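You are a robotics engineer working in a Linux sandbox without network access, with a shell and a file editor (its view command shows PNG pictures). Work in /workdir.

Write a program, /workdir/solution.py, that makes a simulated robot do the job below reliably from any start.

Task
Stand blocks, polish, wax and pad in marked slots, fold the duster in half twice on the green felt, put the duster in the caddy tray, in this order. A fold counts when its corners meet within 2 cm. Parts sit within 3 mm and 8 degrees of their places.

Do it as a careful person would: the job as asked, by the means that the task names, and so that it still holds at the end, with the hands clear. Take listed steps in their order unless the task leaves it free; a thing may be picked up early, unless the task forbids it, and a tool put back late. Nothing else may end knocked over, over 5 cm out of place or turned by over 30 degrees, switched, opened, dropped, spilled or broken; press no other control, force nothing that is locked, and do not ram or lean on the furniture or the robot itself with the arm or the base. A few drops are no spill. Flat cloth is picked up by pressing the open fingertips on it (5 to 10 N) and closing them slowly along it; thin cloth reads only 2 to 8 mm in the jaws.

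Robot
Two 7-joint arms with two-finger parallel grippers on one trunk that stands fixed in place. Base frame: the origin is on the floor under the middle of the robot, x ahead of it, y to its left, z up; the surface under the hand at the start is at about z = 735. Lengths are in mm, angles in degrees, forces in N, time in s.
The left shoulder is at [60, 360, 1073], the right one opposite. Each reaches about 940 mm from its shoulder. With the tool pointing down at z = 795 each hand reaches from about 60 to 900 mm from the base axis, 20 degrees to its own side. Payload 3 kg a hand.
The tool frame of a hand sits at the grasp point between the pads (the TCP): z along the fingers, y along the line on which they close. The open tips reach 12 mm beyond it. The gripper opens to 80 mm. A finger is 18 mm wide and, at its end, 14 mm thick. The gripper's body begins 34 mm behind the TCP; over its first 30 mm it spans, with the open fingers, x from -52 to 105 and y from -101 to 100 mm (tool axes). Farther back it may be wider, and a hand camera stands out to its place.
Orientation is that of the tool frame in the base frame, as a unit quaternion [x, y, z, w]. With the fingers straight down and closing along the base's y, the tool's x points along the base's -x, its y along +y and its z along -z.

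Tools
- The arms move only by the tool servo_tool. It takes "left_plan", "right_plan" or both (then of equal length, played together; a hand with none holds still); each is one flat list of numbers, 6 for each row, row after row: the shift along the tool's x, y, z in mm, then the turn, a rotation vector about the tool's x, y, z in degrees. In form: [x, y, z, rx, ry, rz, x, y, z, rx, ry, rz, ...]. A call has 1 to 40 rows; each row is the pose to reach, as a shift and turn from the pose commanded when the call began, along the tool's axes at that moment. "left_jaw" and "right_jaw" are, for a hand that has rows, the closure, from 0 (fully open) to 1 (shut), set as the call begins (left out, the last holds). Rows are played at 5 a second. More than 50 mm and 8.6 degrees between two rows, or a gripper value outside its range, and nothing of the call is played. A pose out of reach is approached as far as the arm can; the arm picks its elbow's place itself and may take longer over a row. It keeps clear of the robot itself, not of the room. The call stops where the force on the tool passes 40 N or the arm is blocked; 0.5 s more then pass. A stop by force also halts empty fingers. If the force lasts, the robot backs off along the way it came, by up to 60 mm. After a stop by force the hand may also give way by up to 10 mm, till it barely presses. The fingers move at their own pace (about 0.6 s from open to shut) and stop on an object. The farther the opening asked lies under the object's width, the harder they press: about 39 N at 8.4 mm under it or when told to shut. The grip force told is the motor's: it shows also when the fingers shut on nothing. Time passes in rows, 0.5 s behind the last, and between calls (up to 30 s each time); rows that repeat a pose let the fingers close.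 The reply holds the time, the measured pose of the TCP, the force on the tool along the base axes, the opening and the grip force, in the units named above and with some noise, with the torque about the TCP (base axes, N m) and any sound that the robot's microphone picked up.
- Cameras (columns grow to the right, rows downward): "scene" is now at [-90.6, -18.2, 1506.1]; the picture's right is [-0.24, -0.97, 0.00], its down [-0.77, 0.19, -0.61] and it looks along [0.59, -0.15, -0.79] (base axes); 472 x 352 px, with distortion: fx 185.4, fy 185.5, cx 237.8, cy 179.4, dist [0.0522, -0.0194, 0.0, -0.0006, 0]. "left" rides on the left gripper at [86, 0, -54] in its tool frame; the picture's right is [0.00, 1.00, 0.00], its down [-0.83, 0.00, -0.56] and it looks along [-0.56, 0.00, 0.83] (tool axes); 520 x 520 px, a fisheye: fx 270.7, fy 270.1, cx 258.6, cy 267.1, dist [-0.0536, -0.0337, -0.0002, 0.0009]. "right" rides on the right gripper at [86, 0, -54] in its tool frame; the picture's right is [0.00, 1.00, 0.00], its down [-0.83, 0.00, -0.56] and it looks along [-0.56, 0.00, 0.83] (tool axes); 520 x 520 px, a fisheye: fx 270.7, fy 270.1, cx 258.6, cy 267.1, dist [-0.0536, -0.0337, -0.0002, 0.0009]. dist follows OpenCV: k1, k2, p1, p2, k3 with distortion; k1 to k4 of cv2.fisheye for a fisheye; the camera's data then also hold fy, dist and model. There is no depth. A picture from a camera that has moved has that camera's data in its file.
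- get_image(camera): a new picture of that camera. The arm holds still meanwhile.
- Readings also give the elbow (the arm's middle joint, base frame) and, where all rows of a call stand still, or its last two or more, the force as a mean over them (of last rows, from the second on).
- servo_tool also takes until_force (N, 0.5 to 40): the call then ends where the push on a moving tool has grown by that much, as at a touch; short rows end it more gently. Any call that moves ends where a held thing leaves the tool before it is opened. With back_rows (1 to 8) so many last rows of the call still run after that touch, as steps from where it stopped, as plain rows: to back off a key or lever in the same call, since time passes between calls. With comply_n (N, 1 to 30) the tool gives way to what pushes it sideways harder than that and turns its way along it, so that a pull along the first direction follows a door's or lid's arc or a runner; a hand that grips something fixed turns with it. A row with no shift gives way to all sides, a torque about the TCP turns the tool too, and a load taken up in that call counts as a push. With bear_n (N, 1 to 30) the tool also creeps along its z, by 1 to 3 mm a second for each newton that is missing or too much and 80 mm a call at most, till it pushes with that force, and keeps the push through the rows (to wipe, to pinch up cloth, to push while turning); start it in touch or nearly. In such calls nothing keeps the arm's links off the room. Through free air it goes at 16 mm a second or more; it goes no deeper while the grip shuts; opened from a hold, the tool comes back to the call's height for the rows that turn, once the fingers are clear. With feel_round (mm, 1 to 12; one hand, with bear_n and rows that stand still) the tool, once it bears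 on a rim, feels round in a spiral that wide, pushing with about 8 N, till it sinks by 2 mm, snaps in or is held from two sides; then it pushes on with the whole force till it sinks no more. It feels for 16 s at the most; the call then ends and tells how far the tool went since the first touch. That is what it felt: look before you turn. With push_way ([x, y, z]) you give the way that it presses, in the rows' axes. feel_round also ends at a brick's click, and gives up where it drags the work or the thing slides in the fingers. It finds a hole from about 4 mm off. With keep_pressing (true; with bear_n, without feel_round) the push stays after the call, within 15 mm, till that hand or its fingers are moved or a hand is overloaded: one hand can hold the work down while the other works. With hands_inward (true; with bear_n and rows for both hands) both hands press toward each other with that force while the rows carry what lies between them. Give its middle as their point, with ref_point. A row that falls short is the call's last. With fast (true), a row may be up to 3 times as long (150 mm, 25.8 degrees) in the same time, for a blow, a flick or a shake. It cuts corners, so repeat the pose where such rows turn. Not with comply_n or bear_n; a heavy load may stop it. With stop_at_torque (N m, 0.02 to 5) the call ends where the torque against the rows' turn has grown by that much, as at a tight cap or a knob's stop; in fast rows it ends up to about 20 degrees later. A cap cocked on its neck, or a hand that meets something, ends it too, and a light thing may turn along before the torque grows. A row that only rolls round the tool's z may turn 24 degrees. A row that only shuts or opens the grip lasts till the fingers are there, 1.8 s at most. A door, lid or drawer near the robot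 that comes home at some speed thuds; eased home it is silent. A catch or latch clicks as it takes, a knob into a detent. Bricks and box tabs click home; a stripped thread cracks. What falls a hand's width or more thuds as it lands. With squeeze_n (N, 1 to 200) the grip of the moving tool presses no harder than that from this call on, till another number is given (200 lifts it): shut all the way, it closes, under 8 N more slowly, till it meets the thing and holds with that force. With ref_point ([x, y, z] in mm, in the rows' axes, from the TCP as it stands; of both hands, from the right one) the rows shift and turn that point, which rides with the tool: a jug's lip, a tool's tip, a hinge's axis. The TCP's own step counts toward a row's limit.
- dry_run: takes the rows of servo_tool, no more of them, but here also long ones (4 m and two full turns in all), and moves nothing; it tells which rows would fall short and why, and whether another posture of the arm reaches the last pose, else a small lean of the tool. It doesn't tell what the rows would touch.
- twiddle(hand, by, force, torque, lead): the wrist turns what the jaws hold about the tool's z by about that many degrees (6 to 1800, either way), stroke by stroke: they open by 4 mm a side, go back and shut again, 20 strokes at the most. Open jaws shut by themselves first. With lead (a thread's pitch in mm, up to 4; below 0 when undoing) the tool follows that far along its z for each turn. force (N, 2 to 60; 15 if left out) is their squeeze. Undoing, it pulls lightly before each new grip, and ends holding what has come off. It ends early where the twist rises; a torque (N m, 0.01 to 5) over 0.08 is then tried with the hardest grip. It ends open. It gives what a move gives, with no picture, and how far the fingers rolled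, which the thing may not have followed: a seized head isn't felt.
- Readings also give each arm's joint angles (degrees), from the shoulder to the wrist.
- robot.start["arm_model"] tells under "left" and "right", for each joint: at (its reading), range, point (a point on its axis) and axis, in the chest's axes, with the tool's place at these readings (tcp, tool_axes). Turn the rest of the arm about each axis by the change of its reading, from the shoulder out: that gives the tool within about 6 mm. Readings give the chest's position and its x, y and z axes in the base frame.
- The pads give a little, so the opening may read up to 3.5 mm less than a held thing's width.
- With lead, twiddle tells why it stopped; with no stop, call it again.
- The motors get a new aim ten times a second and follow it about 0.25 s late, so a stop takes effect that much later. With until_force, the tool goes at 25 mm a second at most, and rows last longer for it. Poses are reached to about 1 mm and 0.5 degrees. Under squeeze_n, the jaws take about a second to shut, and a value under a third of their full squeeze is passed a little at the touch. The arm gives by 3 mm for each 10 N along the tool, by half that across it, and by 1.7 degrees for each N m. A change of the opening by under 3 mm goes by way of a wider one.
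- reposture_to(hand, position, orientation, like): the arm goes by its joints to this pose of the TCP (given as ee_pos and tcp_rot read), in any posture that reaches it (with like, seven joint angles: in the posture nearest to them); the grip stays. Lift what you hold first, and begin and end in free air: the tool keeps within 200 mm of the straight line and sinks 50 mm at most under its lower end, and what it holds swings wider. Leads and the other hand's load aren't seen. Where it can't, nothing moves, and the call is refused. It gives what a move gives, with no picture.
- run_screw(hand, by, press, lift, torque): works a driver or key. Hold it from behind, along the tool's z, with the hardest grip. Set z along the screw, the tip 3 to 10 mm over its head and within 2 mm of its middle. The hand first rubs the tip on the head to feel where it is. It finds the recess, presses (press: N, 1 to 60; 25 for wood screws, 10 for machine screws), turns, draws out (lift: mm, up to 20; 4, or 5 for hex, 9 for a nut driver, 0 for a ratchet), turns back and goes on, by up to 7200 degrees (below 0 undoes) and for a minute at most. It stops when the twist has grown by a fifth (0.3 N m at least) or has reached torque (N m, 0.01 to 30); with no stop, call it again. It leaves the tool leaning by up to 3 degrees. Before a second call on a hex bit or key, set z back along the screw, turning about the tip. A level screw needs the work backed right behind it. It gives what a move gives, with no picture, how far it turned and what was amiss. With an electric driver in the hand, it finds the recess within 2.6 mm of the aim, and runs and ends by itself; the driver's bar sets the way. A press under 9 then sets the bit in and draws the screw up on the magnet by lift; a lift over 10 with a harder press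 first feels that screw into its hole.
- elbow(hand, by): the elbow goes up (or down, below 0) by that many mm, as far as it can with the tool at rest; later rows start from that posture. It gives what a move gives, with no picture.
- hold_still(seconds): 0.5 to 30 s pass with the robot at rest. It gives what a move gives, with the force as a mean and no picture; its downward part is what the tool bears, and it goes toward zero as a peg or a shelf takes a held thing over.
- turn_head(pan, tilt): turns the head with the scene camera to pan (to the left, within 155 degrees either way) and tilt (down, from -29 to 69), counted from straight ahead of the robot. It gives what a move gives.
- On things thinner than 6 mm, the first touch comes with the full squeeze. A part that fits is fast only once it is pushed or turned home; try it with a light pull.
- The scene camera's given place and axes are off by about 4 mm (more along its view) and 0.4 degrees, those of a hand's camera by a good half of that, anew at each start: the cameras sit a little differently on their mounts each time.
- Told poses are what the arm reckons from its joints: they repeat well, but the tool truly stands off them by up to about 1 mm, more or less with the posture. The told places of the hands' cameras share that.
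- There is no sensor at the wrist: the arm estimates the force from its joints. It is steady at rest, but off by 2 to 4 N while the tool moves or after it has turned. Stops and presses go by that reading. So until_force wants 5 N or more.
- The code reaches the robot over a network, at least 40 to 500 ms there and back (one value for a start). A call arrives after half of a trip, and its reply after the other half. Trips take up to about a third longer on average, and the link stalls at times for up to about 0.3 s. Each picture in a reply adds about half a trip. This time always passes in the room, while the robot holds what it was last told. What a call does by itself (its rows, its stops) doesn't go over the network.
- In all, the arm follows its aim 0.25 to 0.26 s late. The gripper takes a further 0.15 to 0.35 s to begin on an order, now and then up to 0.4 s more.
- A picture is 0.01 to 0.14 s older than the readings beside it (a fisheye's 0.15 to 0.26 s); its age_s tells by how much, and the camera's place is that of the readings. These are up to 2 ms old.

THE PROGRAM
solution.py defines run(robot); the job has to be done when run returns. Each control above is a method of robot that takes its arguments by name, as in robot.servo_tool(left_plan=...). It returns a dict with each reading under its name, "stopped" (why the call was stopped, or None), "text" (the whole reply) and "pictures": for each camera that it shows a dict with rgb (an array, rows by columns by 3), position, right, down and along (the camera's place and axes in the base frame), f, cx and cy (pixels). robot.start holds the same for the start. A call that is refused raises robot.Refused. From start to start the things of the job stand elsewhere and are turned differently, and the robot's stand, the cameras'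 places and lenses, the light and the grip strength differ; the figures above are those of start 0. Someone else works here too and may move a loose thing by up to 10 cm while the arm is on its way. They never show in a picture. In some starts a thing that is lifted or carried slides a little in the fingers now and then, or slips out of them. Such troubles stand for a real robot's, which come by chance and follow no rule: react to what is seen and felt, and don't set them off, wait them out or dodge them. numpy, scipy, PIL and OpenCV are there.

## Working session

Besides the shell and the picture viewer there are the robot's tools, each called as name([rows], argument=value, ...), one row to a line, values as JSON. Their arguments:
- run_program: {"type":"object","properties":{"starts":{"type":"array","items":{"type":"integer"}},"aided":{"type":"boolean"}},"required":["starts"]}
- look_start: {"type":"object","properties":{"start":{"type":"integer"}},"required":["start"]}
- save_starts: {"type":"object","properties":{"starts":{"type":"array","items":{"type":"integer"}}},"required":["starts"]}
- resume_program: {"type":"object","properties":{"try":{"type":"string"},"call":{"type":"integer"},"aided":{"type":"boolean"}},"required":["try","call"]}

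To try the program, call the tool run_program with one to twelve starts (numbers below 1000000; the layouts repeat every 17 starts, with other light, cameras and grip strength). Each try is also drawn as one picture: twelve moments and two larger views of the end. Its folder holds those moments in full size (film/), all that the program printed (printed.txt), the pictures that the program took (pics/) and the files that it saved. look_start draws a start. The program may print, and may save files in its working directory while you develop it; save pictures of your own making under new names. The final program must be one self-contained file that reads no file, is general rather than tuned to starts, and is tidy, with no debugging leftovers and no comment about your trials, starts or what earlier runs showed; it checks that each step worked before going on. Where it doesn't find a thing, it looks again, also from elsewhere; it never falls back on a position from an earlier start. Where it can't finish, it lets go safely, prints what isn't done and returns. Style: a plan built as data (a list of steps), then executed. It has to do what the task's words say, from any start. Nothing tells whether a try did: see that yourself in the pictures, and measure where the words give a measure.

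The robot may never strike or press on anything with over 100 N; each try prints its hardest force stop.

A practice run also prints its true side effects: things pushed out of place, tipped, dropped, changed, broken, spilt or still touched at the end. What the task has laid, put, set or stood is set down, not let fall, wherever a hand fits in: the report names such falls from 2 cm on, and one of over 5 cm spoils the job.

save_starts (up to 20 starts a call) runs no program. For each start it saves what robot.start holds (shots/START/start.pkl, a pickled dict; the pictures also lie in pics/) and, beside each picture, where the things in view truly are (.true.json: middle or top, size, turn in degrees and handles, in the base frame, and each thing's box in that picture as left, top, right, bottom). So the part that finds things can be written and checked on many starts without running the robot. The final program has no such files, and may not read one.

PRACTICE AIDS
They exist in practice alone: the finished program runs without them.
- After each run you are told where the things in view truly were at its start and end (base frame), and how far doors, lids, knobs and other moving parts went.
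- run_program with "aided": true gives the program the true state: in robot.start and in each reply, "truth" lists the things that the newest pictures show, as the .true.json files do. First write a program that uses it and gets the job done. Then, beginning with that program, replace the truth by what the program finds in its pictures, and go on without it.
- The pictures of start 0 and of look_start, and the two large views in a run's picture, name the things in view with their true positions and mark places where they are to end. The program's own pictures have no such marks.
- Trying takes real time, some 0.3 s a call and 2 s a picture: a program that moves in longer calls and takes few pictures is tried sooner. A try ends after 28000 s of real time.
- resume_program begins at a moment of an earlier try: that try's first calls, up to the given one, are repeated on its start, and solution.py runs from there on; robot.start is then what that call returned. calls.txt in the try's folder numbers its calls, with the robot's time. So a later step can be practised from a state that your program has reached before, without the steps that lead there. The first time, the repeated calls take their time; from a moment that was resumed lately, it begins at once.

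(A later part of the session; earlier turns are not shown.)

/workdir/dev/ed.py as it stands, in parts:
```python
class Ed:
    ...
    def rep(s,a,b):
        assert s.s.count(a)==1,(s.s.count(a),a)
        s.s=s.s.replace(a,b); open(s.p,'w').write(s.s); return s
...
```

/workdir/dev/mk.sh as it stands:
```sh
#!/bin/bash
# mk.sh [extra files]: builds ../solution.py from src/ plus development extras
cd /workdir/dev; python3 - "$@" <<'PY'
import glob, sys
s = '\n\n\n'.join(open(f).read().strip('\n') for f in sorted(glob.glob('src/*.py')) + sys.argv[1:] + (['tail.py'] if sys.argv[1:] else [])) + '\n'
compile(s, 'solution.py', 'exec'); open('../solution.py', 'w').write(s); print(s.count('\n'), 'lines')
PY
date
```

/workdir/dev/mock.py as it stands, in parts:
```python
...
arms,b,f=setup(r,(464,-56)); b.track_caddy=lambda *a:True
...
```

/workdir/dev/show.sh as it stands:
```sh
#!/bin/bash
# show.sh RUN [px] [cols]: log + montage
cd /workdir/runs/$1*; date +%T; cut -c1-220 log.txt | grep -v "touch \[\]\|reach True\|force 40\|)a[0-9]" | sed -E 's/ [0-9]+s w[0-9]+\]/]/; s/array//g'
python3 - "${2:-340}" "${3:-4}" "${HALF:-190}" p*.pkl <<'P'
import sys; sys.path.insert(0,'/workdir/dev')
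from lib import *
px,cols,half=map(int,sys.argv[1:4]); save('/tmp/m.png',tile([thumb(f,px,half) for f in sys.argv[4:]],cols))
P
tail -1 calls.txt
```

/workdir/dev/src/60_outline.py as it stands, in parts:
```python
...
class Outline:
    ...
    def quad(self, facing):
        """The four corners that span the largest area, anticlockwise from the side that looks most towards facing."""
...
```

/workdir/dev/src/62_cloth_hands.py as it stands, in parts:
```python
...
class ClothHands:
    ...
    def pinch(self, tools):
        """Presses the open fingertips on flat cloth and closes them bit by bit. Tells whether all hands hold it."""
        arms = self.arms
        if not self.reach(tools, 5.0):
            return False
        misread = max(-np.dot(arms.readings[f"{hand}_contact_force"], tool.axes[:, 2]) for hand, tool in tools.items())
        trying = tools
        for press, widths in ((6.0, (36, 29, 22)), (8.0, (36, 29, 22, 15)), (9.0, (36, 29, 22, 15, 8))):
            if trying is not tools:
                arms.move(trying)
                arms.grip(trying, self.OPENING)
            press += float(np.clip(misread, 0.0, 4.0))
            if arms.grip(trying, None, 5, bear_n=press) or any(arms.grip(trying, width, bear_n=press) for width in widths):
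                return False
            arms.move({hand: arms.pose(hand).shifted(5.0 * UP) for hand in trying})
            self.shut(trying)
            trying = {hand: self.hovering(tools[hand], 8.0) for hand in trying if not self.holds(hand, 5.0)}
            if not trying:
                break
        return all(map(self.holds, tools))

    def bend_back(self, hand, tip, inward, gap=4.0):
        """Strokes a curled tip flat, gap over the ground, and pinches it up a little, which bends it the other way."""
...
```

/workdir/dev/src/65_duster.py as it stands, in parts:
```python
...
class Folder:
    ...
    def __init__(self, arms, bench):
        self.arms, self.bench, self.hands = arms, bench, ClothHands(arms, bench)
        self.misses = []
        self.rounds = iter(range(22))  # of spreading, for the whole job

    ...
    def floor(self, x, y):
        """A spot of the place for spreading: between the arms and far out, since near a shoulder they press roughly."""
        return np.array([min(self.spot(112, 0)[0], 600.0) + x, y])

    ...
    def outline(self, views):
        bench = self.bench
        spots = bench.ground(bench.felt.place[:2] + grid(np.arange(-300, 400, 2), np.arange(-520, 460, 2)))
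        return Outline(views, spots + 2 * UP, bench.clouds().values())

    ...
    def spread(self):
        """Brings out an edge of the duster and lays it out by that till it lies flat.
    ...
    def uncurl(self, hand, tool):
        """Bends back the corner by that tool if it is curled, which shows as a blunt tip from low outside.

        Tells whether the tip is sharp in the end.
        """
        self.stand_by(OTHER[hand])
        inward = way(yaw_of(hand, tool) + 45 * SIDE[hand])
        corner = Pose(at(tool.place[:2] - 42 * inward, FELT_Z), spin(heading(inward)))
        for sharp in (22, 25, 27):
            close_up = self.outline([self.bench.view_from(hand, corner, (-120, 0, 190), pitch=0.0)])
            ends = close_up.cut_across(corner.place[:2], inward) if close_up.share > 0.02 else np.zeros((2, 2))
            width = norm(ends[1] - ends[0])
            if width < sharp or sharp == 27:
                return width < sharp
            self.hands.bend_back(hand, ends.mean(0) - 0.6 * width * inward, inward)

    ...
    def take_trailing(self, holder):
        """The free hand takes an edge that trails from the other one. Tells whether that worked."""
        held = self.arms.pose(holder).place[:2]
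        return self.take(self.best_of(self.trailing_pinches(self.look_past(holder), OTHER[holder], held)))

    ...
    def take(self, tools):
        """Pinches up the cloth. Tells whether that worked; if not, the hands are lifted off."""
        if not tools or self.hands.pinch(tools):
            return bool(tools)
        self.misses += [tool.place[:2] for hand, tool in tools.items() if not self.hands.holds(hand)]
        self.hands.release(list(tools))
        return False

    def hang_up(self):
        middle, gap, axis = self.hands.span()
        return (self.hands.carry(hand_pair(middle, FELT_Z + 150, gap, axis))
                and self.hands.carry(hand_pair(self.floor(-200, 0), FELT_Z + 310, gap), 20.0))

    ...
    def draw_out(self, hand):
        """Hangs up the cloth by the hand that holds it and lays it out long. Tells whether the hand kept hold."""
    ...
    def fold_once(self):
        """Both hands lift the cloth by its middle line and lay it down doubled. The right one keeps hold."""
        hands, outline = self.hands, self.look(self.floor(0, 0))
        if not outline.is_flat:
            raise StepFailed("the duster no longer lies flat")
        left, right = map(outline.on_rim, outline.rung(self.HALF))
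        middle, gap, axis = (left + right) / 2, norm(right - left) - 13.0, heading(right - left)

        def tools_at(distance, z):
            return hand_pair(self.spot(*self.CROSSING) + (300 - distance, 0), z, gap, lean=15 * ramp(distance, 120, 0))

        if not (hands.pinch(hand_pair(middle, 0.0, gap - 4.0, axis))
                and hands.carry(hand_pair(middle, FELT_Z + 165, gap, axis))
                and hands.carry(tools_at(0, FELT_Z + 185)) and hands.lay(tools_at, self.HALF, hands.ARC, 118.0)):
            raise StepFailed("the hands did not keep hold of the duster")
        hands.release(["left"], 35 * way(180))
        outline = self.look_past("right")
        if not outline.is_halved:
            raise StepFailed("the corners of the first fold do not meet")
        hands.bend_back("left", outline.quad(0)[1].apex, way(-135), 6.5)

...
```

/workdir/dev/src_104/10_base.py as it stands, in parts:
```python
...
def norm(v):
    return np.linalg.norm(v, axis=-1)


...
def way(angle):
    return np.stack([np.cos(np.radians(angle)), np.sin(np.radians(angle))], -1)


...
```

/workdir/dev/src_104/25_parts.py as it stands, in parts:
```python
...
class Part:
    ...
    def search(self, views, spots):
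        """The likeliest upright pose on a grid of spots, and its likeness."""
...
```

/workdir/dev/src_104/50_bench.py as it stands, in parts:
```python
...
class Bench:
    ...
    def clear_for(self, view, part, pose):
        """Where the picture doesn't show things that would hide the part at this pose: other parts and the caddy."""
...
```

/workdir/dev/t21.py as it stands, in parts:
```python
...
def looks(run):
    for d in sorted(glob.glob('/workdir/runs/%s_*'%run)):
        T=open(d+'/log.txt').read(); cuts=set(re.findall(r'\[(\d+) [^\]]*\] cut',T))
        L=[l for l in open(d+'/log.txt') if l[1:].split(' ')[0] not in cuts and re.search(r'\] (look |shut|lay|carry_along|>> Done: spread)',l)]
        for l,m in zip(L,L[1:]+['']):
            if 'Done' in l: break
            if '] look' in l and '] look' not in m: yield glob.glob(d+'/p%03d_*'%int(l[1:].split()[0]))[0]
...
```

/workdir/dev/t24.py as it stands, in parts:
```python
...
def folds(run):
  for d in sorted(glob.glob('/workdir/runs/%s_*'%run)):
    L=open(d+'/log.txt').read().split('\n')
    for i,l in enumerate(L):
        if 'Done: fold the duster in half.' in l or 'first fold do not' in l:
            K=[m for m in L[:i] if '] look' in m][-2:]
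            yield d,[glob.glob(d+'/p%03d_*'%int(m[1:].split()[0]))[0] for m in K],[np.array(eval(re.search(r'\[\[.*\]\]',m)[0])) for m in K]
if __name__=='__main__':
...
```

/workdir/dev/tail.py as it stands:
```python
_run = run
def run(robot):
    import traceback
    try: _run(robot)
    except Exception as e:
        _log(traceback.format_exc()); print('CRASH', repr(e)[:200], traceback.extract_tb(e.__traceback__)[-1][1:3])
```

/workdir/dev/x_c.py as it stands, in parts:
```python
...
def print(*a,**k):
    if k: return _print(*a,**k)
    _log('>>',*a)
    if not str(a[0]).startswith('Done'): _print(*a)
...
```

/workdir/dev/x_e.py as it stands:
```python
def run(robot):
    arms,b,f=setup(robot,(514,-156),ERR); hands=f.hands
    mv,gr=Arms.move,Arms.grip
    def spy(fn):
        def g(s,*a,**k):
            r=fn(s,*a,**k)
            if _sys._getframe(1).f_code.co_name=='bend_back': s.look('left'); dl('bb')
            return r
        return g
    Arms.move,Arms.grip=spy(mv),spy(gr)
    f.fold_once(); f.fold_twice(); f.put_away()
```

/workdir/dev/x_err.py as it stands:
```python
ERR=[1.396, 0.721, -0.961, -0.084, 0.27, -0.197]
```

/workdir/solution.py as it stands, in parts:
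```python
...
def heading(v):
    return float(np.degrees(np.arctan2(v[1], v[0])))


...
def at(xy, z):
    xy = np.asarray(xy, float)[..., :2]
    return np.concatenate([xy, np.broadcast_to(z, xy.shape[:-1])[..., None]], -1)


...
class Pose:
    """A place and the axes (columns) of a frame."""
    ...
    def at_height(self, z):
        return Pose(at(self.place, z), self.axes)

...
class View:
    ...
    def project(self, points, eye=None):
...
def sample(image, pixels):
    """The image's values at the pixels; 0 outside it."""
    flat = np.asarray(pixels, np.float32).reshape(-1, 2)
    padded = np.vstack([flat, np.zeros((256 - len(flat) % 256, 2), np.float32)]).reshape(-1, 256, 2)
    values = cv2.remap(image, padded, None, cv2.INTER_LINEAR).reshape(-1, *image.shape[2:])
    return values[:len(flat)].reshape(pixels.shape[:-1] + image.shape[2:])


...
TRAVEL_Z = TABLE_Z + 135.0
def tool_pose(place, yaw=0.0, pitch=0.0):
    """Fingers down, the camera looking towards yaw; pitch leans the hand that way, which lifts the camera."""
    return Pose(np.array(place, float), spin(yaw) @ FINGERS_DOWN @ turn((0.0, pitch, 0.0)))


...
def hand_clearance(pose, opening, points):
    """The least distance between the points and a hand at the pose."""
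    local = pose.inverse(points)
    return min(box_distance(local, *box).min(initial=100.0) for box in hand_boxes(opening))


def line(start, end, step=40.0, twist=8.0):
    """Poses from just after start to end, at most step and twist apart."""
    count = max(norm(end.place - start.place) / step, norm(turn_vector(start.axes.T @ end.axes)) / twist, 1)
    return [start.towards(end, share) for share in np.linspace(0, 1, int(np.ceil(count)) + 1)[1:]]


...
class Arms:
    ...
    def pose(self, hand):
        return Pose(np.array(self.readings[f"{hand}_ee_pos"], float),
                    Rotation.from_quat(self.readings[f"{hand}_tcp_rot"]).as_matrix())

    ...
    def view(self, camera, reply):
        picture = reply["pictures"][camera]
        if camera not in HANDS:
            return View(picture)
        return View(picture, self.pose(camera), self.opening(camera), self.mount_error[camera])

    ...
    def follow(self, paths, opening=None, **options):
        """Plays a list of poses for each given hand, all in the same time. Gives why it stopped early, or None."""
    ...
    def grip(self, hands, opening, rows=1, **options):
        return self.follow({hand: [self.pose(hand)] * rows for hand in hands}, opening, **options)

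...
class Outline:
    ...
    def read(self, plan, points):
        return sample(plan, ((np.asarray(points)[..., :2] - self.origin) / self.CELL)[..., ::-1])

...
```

```bash
cd /workdir/dev; ./show.sh 105 230 7 | cut -c1-150
```

```text
16:39:39
[2] look 0.84 open 0.83 top 761.0 [[716,-136,743],[497,-114,739],[516,179,736],[733,137,736]] 01:220 02:373 12:293 03:273 13:344 23:221
[11] shut True ([(1.8, 35.1), (1.8, 35.1)], [([664., 159., 751.]), ([ 645., -118.,  752.])])
[19] lay True [(1.8, 34.9), (1.8, 34.9)]
[23] look 0.49 open 0.49 top 757.0 [[570,-295,738],[571,-286,738],[571,8,738],[546,-20,757]] 01:9 02:303 12:294 03:276 13:267 23:42
[27] bb open 0.49 top 757.0 [[570,-295,738],[571,-286,738],[571,8,738],[571,-1,744]] 01:9 02:303 12:294 03:294 13:285 23:10
[29] bb open 0.5 top 761.0 [[570,-295,738],[571,-286,738],[571,8,738],[558,-9,761]] 01:9 02:303 12:294 03:287 13:278 23:31
[31] bb open 0.5 top 760.0 [[570,-295,738],[571,-286,738],[571,8,738],[560,-7,760]] 01:9 02:303 12:294 03:289 13:280 23:28
[33] bb open 0.49 top 758.0 [[570,-295,738],[571,-286,738],[571,8,738],[564,-5,758]] 01:9 02:303 12:294 03:290 13:281 23:24
[35] bb open 0.49 top 759.0 [[570,-295,738],[571,-286,738],[571,8,738],[562,-6,759]] 01:9 02:303 12:294 03:289 13:280 23:26
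[35] bend_back None ('left', ([571.,  10.]))
[42] unwind (right, None) -> None [-2.8, -22.6, 2.8, 149.4, 1.4, 53.1, -1.0]
[44] look 0.27 open 0.27 top 764.0 [[559,35,738],[557,26,741],[569,9,738],[559,14,738]] 01:9 02:27 12:21 03:21 13:12 23:11
[55] shut True ([(2.4, 34.8)], [([ 498., -104.,  770.])])
[58] carry_along True 
[63] look 0.26 open 0.26 top 764.0 [[564,-39,739],[563,-47,741],[573,-58,738],[564,-54,738]] 01:8 02:21 12:15 03:15 13:7 23:9
[65] track_caddy (V) -> True P([ 542.2 -485.8  769. ] [ 0.  -0.   0.2])
[65] look 0.10 open 0.26 top 764.0 [[564,-39,739],[563,-47,741],[573,-58,738],[564,-54,738]] 01:8 02:21 12:15 03:15 13:7 23:9
[67] look 0.26 open 0.26 top 764.0 [[564,-39,739],[563,-47,741],[573,-58,738],[564,-54,738]] 01:8 02:21 12:15 03:15 13:7 23:9
[78] shut True ([(2.7, 35.0)], [([ 500., -174.,  770.])])
[79] after shut open 0.24 top 771.0 [[564,-38,739],[564,-46,741],[573,-58,738],[564,-53,738]] 01:8 02:21 12:15 03:15 13:7 23:10
[79]      [(18.3, 0.1), (2.7, 35.0)] [985.3, 770.3]
[84] carry_along True 
[88] track_caddy (V) -> True P([ 541.9 -485.9  769. ] [-0.   0.   0.1])
[88] look 0.27 open 0.25 top 767.0 [[694,-410,745],[694,-417,746],[701,-422,742],[693,-419,742]] 01:7 02:14 12:9 03:9 13:4 23:8
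405 788.1 s get_image
```

View /tmp/m.png

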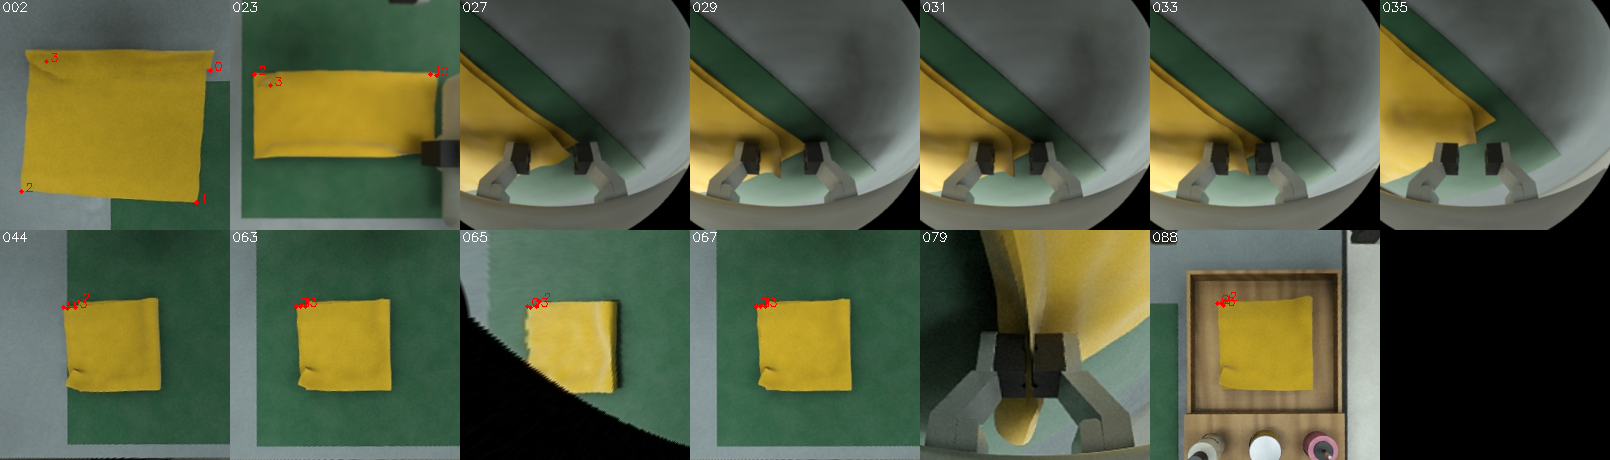

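```bash
cd /workdir/dev; python3 - <<'E'
from ed import Ed
Ed('src/65_duster.py').rep('''        hands.bend_back("left", outline.quad(0)[1].apex, way(-135), 6.5)''','''        hands.bend_back("left", outline.quad(0)[1].apex + 9 * way(-135), way(-135), 6.5)''').rep('iter(range(22))','iter(range(18))')
import glob,re,numpy as np
for d in sorted(sum([glob.glob('../runs/%s_*'%r) for r in ('095','096','100','104','105')],[])):
    L=[l for l in open(d+'/log.txt') if re.search(r'\] look 0\.2[3-9]',l) and '[[' in l]; out=[]
    for l in L:
        C=np.array(eval(re.search(r'\[\[.*\]\]',l)[0])); D=np.linalg.norm(C[:,None]-C,axis=-1).max()
        if D<60:
            s='%d(x%d y%s)'%(D,np.ptp(C[:,0]),','.join(map(str,C[:,1]-C[:,1].min())))
            if s not in out: out.append(s)
    if out: print(d[8:],*out)
E
sed -i 's/f.fold_once(); f.fold_twice(); f.put_away()/f.fold_once()/' x_e.py; ./mk.sh dbg.py x_c.py x_err.py x_e.py
```

```text
095_start66 18(x9 y16,8,15,0) 19(x4 y0,9,15,1) 22(x3 y0,12,18,6)
095_start67 20(x12 y0,11,20,2) 17(x12 y4,0,9,4) 15(x10 y3,0,8,3)
095_start72 18(x6 y17,14,0,12) 16(x6 y15,12,0,10) 12(x5 y11,10,0,8)
095_start74 17(x13 y0,6,15,6) 15(x11 y0,4,11,2) 14(x9 y2,3,6,0)
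096_start79 28(x10 y28,0,8,12) 23(x11 y23,0,13,7)
096_start84 24(x11 y0,9,22,3) 17(x14 y2,0,12,2) 14(x11 y1,0,10,0)
100_start86 29(x22 y17,0,19,14) 29(x22 y16,0,19,15) 28(x20 y14,0,19,19)
100_start88 16(x12 y13,5,14,0) 15(x12 y12,6,13,0) 7(x5 y6,1,7,0)
100_start90 21(x13 y21,19,4,0) 11(x10 y10,7,2,0) 9(x9 y5,3,0,0)
100_start92 15(x12 y11,11,6,0) 14(x13 y7,7,5,0) 12(x11 y2,1,1,0)
100_start94 22(x15 y14,15,16,0) 11(x5 y2,0,2,3)
100_start95 28(x16 y28,22,18,0) 27(x16 y27,23,19,0)
104_start100 9(x7 y0,7,9,2) 8(x5 y0,5,7,1) 3(x2 y0,2,3,1)
104_start101 18(x12 y14,4,0,6) 16(x11 y12,4,0,5) 11(x8 y8,2,0,4)
104_start103 17(x10 y14,4,4,0) 12(x10 y8,4,3,0) 9(x9 y5,1,0,0)
104_start105 18(x13 y13,5,1,0) 16(x14 y7,0,3,2) 14(x11 y3,0,1,0)
104_start96 37(x7 y5,0,37,36) 37(x4 y6,0,37,36)
104_start97 20(x19 y12,0,0,6) 20(x19 y12,0,3,8)
104_start99 15(x14 y12,4,2,0) 12(x12 y7,4,2,0) 12(x12 y4,2,0,0)
105_start102 27(x12 y26,17,0,5) 21(x10 y19,11,0,4) 14(x8 y12,5,0,3)
2427 lines
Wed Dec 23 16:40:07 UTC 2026
```

resume_program(try="104_start102", call=317, aided=true)

```text
start 102: the program ran to its end; ended at 696 s after 35 calls; force stops 0; side effects: duster is still touched; picture: runs/106_start102/film.png
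truly, at the start (base frame, mm): purple sanding block middle [532.0, -40.0, 767.0], turned 147.0 degrees; red sanding block middle [501.0, 110.0, 765.0], turned -5.0 degrees; orange sanding block middle [480.0, -145.0, 767.0], turned -20.0 degrees; green sanding block middle [601.0, 94.0, 765.0], turned -21.0 degrees; blue sanding block middle [357.0, 90.0, 765.0], turned 53.0 degrees; polish bottle middle [425.0, 128.0, 782.0], turned 83.0 degrees; wax tin middle [379.0, -54.0, 764.0], turned 166.0 degrees; buffing pad middle [454.0, 64.0, 773.0], turned -90.0 degrees; duster middle [707.0, 128.0, 750.0], its own corners [[655.0, 195.0, 736.0], [723.0, 233.0, 741.0], [724.0, 43.0, 736.0], [643.0, 49.0, 736.0]], 29% lying open; green felt top [514.0, -156.0, 737.0], turned 90.0 degrees; caddy tray top [626.0, -486.0, 741.0], turned -90.0 degrees; finishing caddy middle [542.0, -486.0, 752.0], turned -90.0 degrees; door lever middle [922.0, 412.0, 1021.0], turned to -0.0 degrees (shut 0.0, open 40.0)
truly, at the end (base frame, mm): purple sanding block middle [392.0, -392.0, 773.0], turned 90.0 degrees; red sanding block middle [392.0, -439.0, 773.0], turned -90.0 degrees; orange sanding block middle [392.0, -486.0, 773.0], turned -89.0 degrees; green sanding block middle [392.0, -532.0, 773.0], turned -90.0 degrees; blue sanding block middle [393.0, -580.0, 773.0], turned 90.0 degrees; polish bottle middle [470.0, -408.0, 790.0], turned 84.0 degrees; wax tin middle [471.0, -487.0, 770.0], turned 166.0 degrees; buffing pad middle [472.0, -564.0, 781.0], turned -90.0 degrees; duster middle [502.0, -142.0, 739.0], its own corners [[570.0, -292.0, 738.0], [569.0, -287.0, 738.0], [570.0, 8.0, 738.0], [570.0, 0.0, 748.0]], 49% lying open; green felt top [514.0, -156.0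, 737.0], turned 90.0 degrees; finishing caddy middle [542.0, -485.0, 752.0], turned -90.0 degrees
truly, parts that move: door lever turns from 0 (shut) to 40 (open) degrees: -0 at the start, -0 to -0 on the way, -0 at the end
```

```bash
cd /workdir/dev; ./show.sh 106 230 7 | cut -c1-150; ./mk.sh; python3 - <<'E'
import ast,re,collections
s=open('/workdir/solution.py').read(); t=ast.parse(s)
names=[n.name for n in ast.walk(t) if isinstance(n,(ast.FunctionDef,ast.ClassDef))]+[x.id for n in ast.walk(t) if isinstance(n,ast.Assign) for g in n.targets for x in ast.walk(g) if isinstance(x,ast.Name) and x.id.isupper()]
c=collections.Counter(re.findall(r'\w+',s)); print('unused',[n for n in names if c[n]<2])
for i,l in enumerate(s.split('\n')):
    if len(l)>120: print(i+1,len(l),l)
print(re.findall(r'.*(?:open\(|truth|pickle|start \d|trial).*',s))
E
python3 -m pyflakes ../solution.py 2>&1 | head
```

```text
16:44:00
[2] look 0.84 open 0.83 top 761.0 [[716,-136,743],[497,-114,739],[516,179,736],[733,137,736]] 01:220 02:373 12:293 03:273 13:344 23:221
[11] shut True ([(1.8, 35.0), (1.8, 34.8)], [([666., 160., 750.]), ([ 645., -118.,  752.])])
[19] lay True [(1.8, 34.9), (1.8, 34.9)]
[23] look 0.49 open 0.49 top 757.0 [[570,-292,738],[570,-287,738],[570,8,738],[545,-19,756]] 01:5 02:300 12:295 03:274 13:269 23:40
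[27] bb open 0.49 top 757.0 [[570,-292,738],[569,-287,738],[570,8,738],[572,1,743]] 01:5 02:300 12:295 03:293 13:288 23:8
[29] bb open 0.49 top 757.0 [[570,-292,738],[569,-287,738],[570,8,738],[572,1,740]] 01:5 02:300 12:295 03:293 13:288 23:7
[31] bb open 0.49 top 757.0 [[570,-292,738],[569,-287,738],[570,8,737],[573,2,738]] 01:5 02:300 12:295 03:294 13:289 23:6
[33] bb open 0.49 top 757.0 [[570,-292,738],[569,-287,738],[570,8,737],[570,-1,738]] 01:5 02:300 12:295 03:291 13:286 23:9
[35] bb open 0.49 top 757.0 [[570,-292,738],[569,-287,738],[570,8,738],[570,0,748]] 01:5 02:300 12:295 03:292 13:287 23:12
[35] bend_back None ('left', ([564.,   3.]))
352 696.3 s get_image
2267 lines
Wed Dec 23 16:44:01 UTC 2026
unused ['run', '__call__']
968 121         return cv2.dilate(self.top, cv2.getStructuringElement(cv2.MORPH_ELLIPSE, (2 * int(margin / self.CELL) + 1,) * 2))
1193 127             if part is target or near and sample(self.clear_for(view, part, pose), view.project(pose(part.skin))).mean() > 0.9:
1406 124         path = [Pose(there.place, turned.axes) for there, turned in zip(*(arms.spread(p, count) for p in (route, turning)))]
1546 134                     rated.append((min(room, 110 if goal.tilt < 45 else 220) + 4 * min(hand_clearance(tool, grasp.opening, others), 25)
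1812 123         """Whether the hand can pinch there: clear of other things, and not near its shoulder, where it presses roughly."""
1856 123             if arms.grip(trying, None, 5, bear_n=press) or any(arms.grip(trying, width, bear_n=press) for width in widths):
1926 124         arms.follow({hand: line(arms.pose(hand), tool, 8.0) + line(tool, tool.at_height(max(tool.place[2], TRAVEL_Z)), 25.0)
2016 122         """Hung up and laid down, the cloth trails a corner. Stretched by one edge of that, it lays the other one bare."""
2020 127             if self.take(tools) and self.draw_out(hand) and any(self.take_trailing(hand) for _ in range(2)) and self.hang_up():
2069 124         return [(-cost, {hand: tool_pose(at(spot, 0.0), heading(along))}) for spot, cost in zip(spots, costs) if cost < 130]
2109 123         start, towards = (self.floor(-85, self.spot(0, -65)[1]), 90.0) if hand == "left" else (self.spot(-150, 150), -43.0)
[]
python3.13: No module named pyflakes
```

```bash
cd /workdir/dev; for n in 968 1193 1406 1546; do sed -n "$((n-3)),$((n+2))p" ../solution.py; echo ...; done
```

```text
        return tuple(np.moveaxis(cells.astype(int) // every, -1, 0))

    def widened(self, margin):
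        return cv2.dilate(self.top, cv2.getStructuringElement(cv2.MORPH_ELLIPSE, (2 * int(margin / self.CELL) + 1,) * 2))

    def depth_within(self, points):
...
        middle = self.poses[target].place
        for part, pose in list(self.poses.items()):
            near = norm(pose.place - middle) < 130 and not self.is_seated(part)
            if part is target or near and sample(self.clear_for(view, part, pose), view.project(pose(part.skin))).mean() > 0.9:
                self.recheck(part, view)

...
        turning = [start, *swing(hand, start, goal)]
        route = [Pose(place, np.eye(3)) for place in at(self.bench.route(relief, start.place, goal.place, 17.0), 0.0)]
        count = max(len(turning), len(route)) - 1
        path = [Pose(there.place, turned.axes) for there, turned in zip(*(arms.spread(p, count) for p in (route, turning)))]
        points = np.vstack([grasp.hold.inverse(part.skin), hand_points(grasp.width) - 10 * UP])
        tops = relief.widened(12.0)
...
                tool, now = goal @ grasp.hold, arms.pose(hand)
                if 300 < stretch(hand, tool) < 660 and bench.fits(hand, tool, grasp.opening):
                    effort = abs(yaw_of(hand, tool) - yaw_of(hand, now)) + norm(spot - now.place)
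                    rated.append((min(room, 110 if goal.tilt < 45 else 220) + 4 * min(hand_clearance(tool, grasp.opening, others), 25)
                                  - 0.05 * effort, goal))
        rated.sort(key=lambda pair: -pair[0])
...
```

```bash
cd /workdir/dev; python3 - <<'E'
from ed import Ed
Ed('src/50_bench.py').rep('''        return cv2.dilate(self.top, cv2.getStructuringElement(cv2.MORPH_ELLIPSE, (2 * int(margin / self.CELL) + 1,) * 2))''','''        size = 2 * int(margin / self.CELL) + 1
        return cv2.dilate(self.top, cv2.getStructuringElement(cv2.MORPH_ELLIPSE, (size, size)))''').rep('''            if part is target or near and sample(self.clear_for(view, part, pose), view.project(pose(part.skin))).mean() > 0.9:''','''            pixels = view.project(pose(part.skin))
            if part is target or near and sample(self.clear_for(view, part, pose), pixels).mean() > 0.9:''')
Ed('src/55_stand.py').rep('''        path = [Pose(there.place, turned.axes) for there, turned in zip(*(arms.spread(p, count) for p in (route, turning)))]''','''        path = [Pose(there.place, turned.axes)
                for there, turned in zip(arms.spread(route, count), arms.spread(turning, count))]''').rep('''                    rated.append((min(room, 110 if goal.tilt < 45 else 220) + 4 * min(hand_clearance(tool, grasp.opening, others), 25)
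                                  - 0.05 * effort, goal))''','''                    clearance = min(hand_clearance(tool, grasp.opening, others), 25)
                    rated.append((min(room, 110 if goal.tilt < 45 else 220) + 4 * clearance - 0.05 * effort, goal))''')
Ed('src/62_cloth_hands.py').rep('"""Whether the hand can pinch there: clear of other things, and not near its shoulder, where it presses roughly."""','"""Whether the hand can pinch there: clear of other things, and not by its shoulder, where it is too stiff."""').rep('''            if arms.grip(trying, None, 5, bear_n=press) or any(arms.grip(trying, width, bear_n=press) for width in widths):''','''            grip = partial(arms.grip, trying, bear_n=press + float(np.clip(misread, 0.0, 4.0)))
            if grip(None, 5) or any(map(grip, widths)):''').rep('''            press += float(np.clip(misread, 0.0, 4.0))
''','').rep('''        arms.follow({hand: line(arms.pose(hand), tool, 8.0) + line(tool, tool.at_height(max(tool.place[2], TRAVEL_Z)), 25.0)
                     for hand, tool in aside.items()})''','''        arms.follow({hand: line(arms.pose(hand), tool, 8.0)
                     + line(tool, tool.at_height(max(tool.place[2], TRAVEL_Z)), 25.0) for hand, tool in aside.items()})''')
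Ed('src/65_duster.py').rep('"""Hung up and laid down, the cloth trails a corner. Stretched by one edge of that, it lays the other one bare."""','"""Hung up and laid down, the cloth trails a corner. Stretched by one edge of that, it bares the other one."""').rep('''            if self.take(tools) and self.draw_out(hand) and any(self.take_trailing(hand) for _ in range(2)) and self.hang_up():
''','''            if (self.take(tools) and self.draw_out(hand)
                    and any(self.take_trailing(hand) for _ in range(2)) and self.hang_up()):
''').rep('''        return [(-cost, {hand: tool_pose(at(spot, 0.0), heading(along))}) for spot, cost in zip(spots, costs) if cost < 130]''','''        return [(-cost, {hand: tool_pose(at(spot, 0.0), heading(along))})
                for spot, cost in zip(spots, costs) if cost < 130]''').rep('''        start, towards = (self.floor(-85, self.spot(0, -65)[1]), 90.0) if hand == "left" else (self.spot(-150, 150), -43.0)''','''        start, towards = {"left": (self.floor(-85, self.spot(0, -65)[1]), 90.0),
                          "right": (self.spot(-150, 150), -43.0)}[hand]''').rep('''        for sharp in (22, 25, 27):
''','''        for tries_left in (2, 1, 0):
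''').rep('''            if width < sharp or sharp == 27:
                return width < sharp
''','''            sharp = width < 27.0 - 2.5 * tries_left
            if sharp or not tries_left:
                return sharp
''')
E
./mk.sh dbg.py x_c.py; python3 mock.py 1 | tail -4; timeout 300 python3 mock2.py | tail -4 | cut -c1-200; ./mk.sh; awk 'length>120' ../solution.py; rm -rf src_107; cp -r src src_107; cp ../solution.py sol_107.py
```

```text
2418 lines
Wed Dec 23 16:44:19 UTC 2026
ok spread the duster on the felt
ok fold the duster in half
failed fold the duster in half again the corners of the second fold do not meet
failed put the duster in the tray the duster has come unfolded
  nudged [ 5.6 39.6 36.4]
18 0.42258383393274657 1 [(-14, 'G(right w60 False foot [-0. 30. 11.] up [  0.  -57.3])')]
  recheck True
  nudged [  0.1 -40.  105.9]
2274 lines
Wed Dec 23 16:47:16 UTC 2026
```

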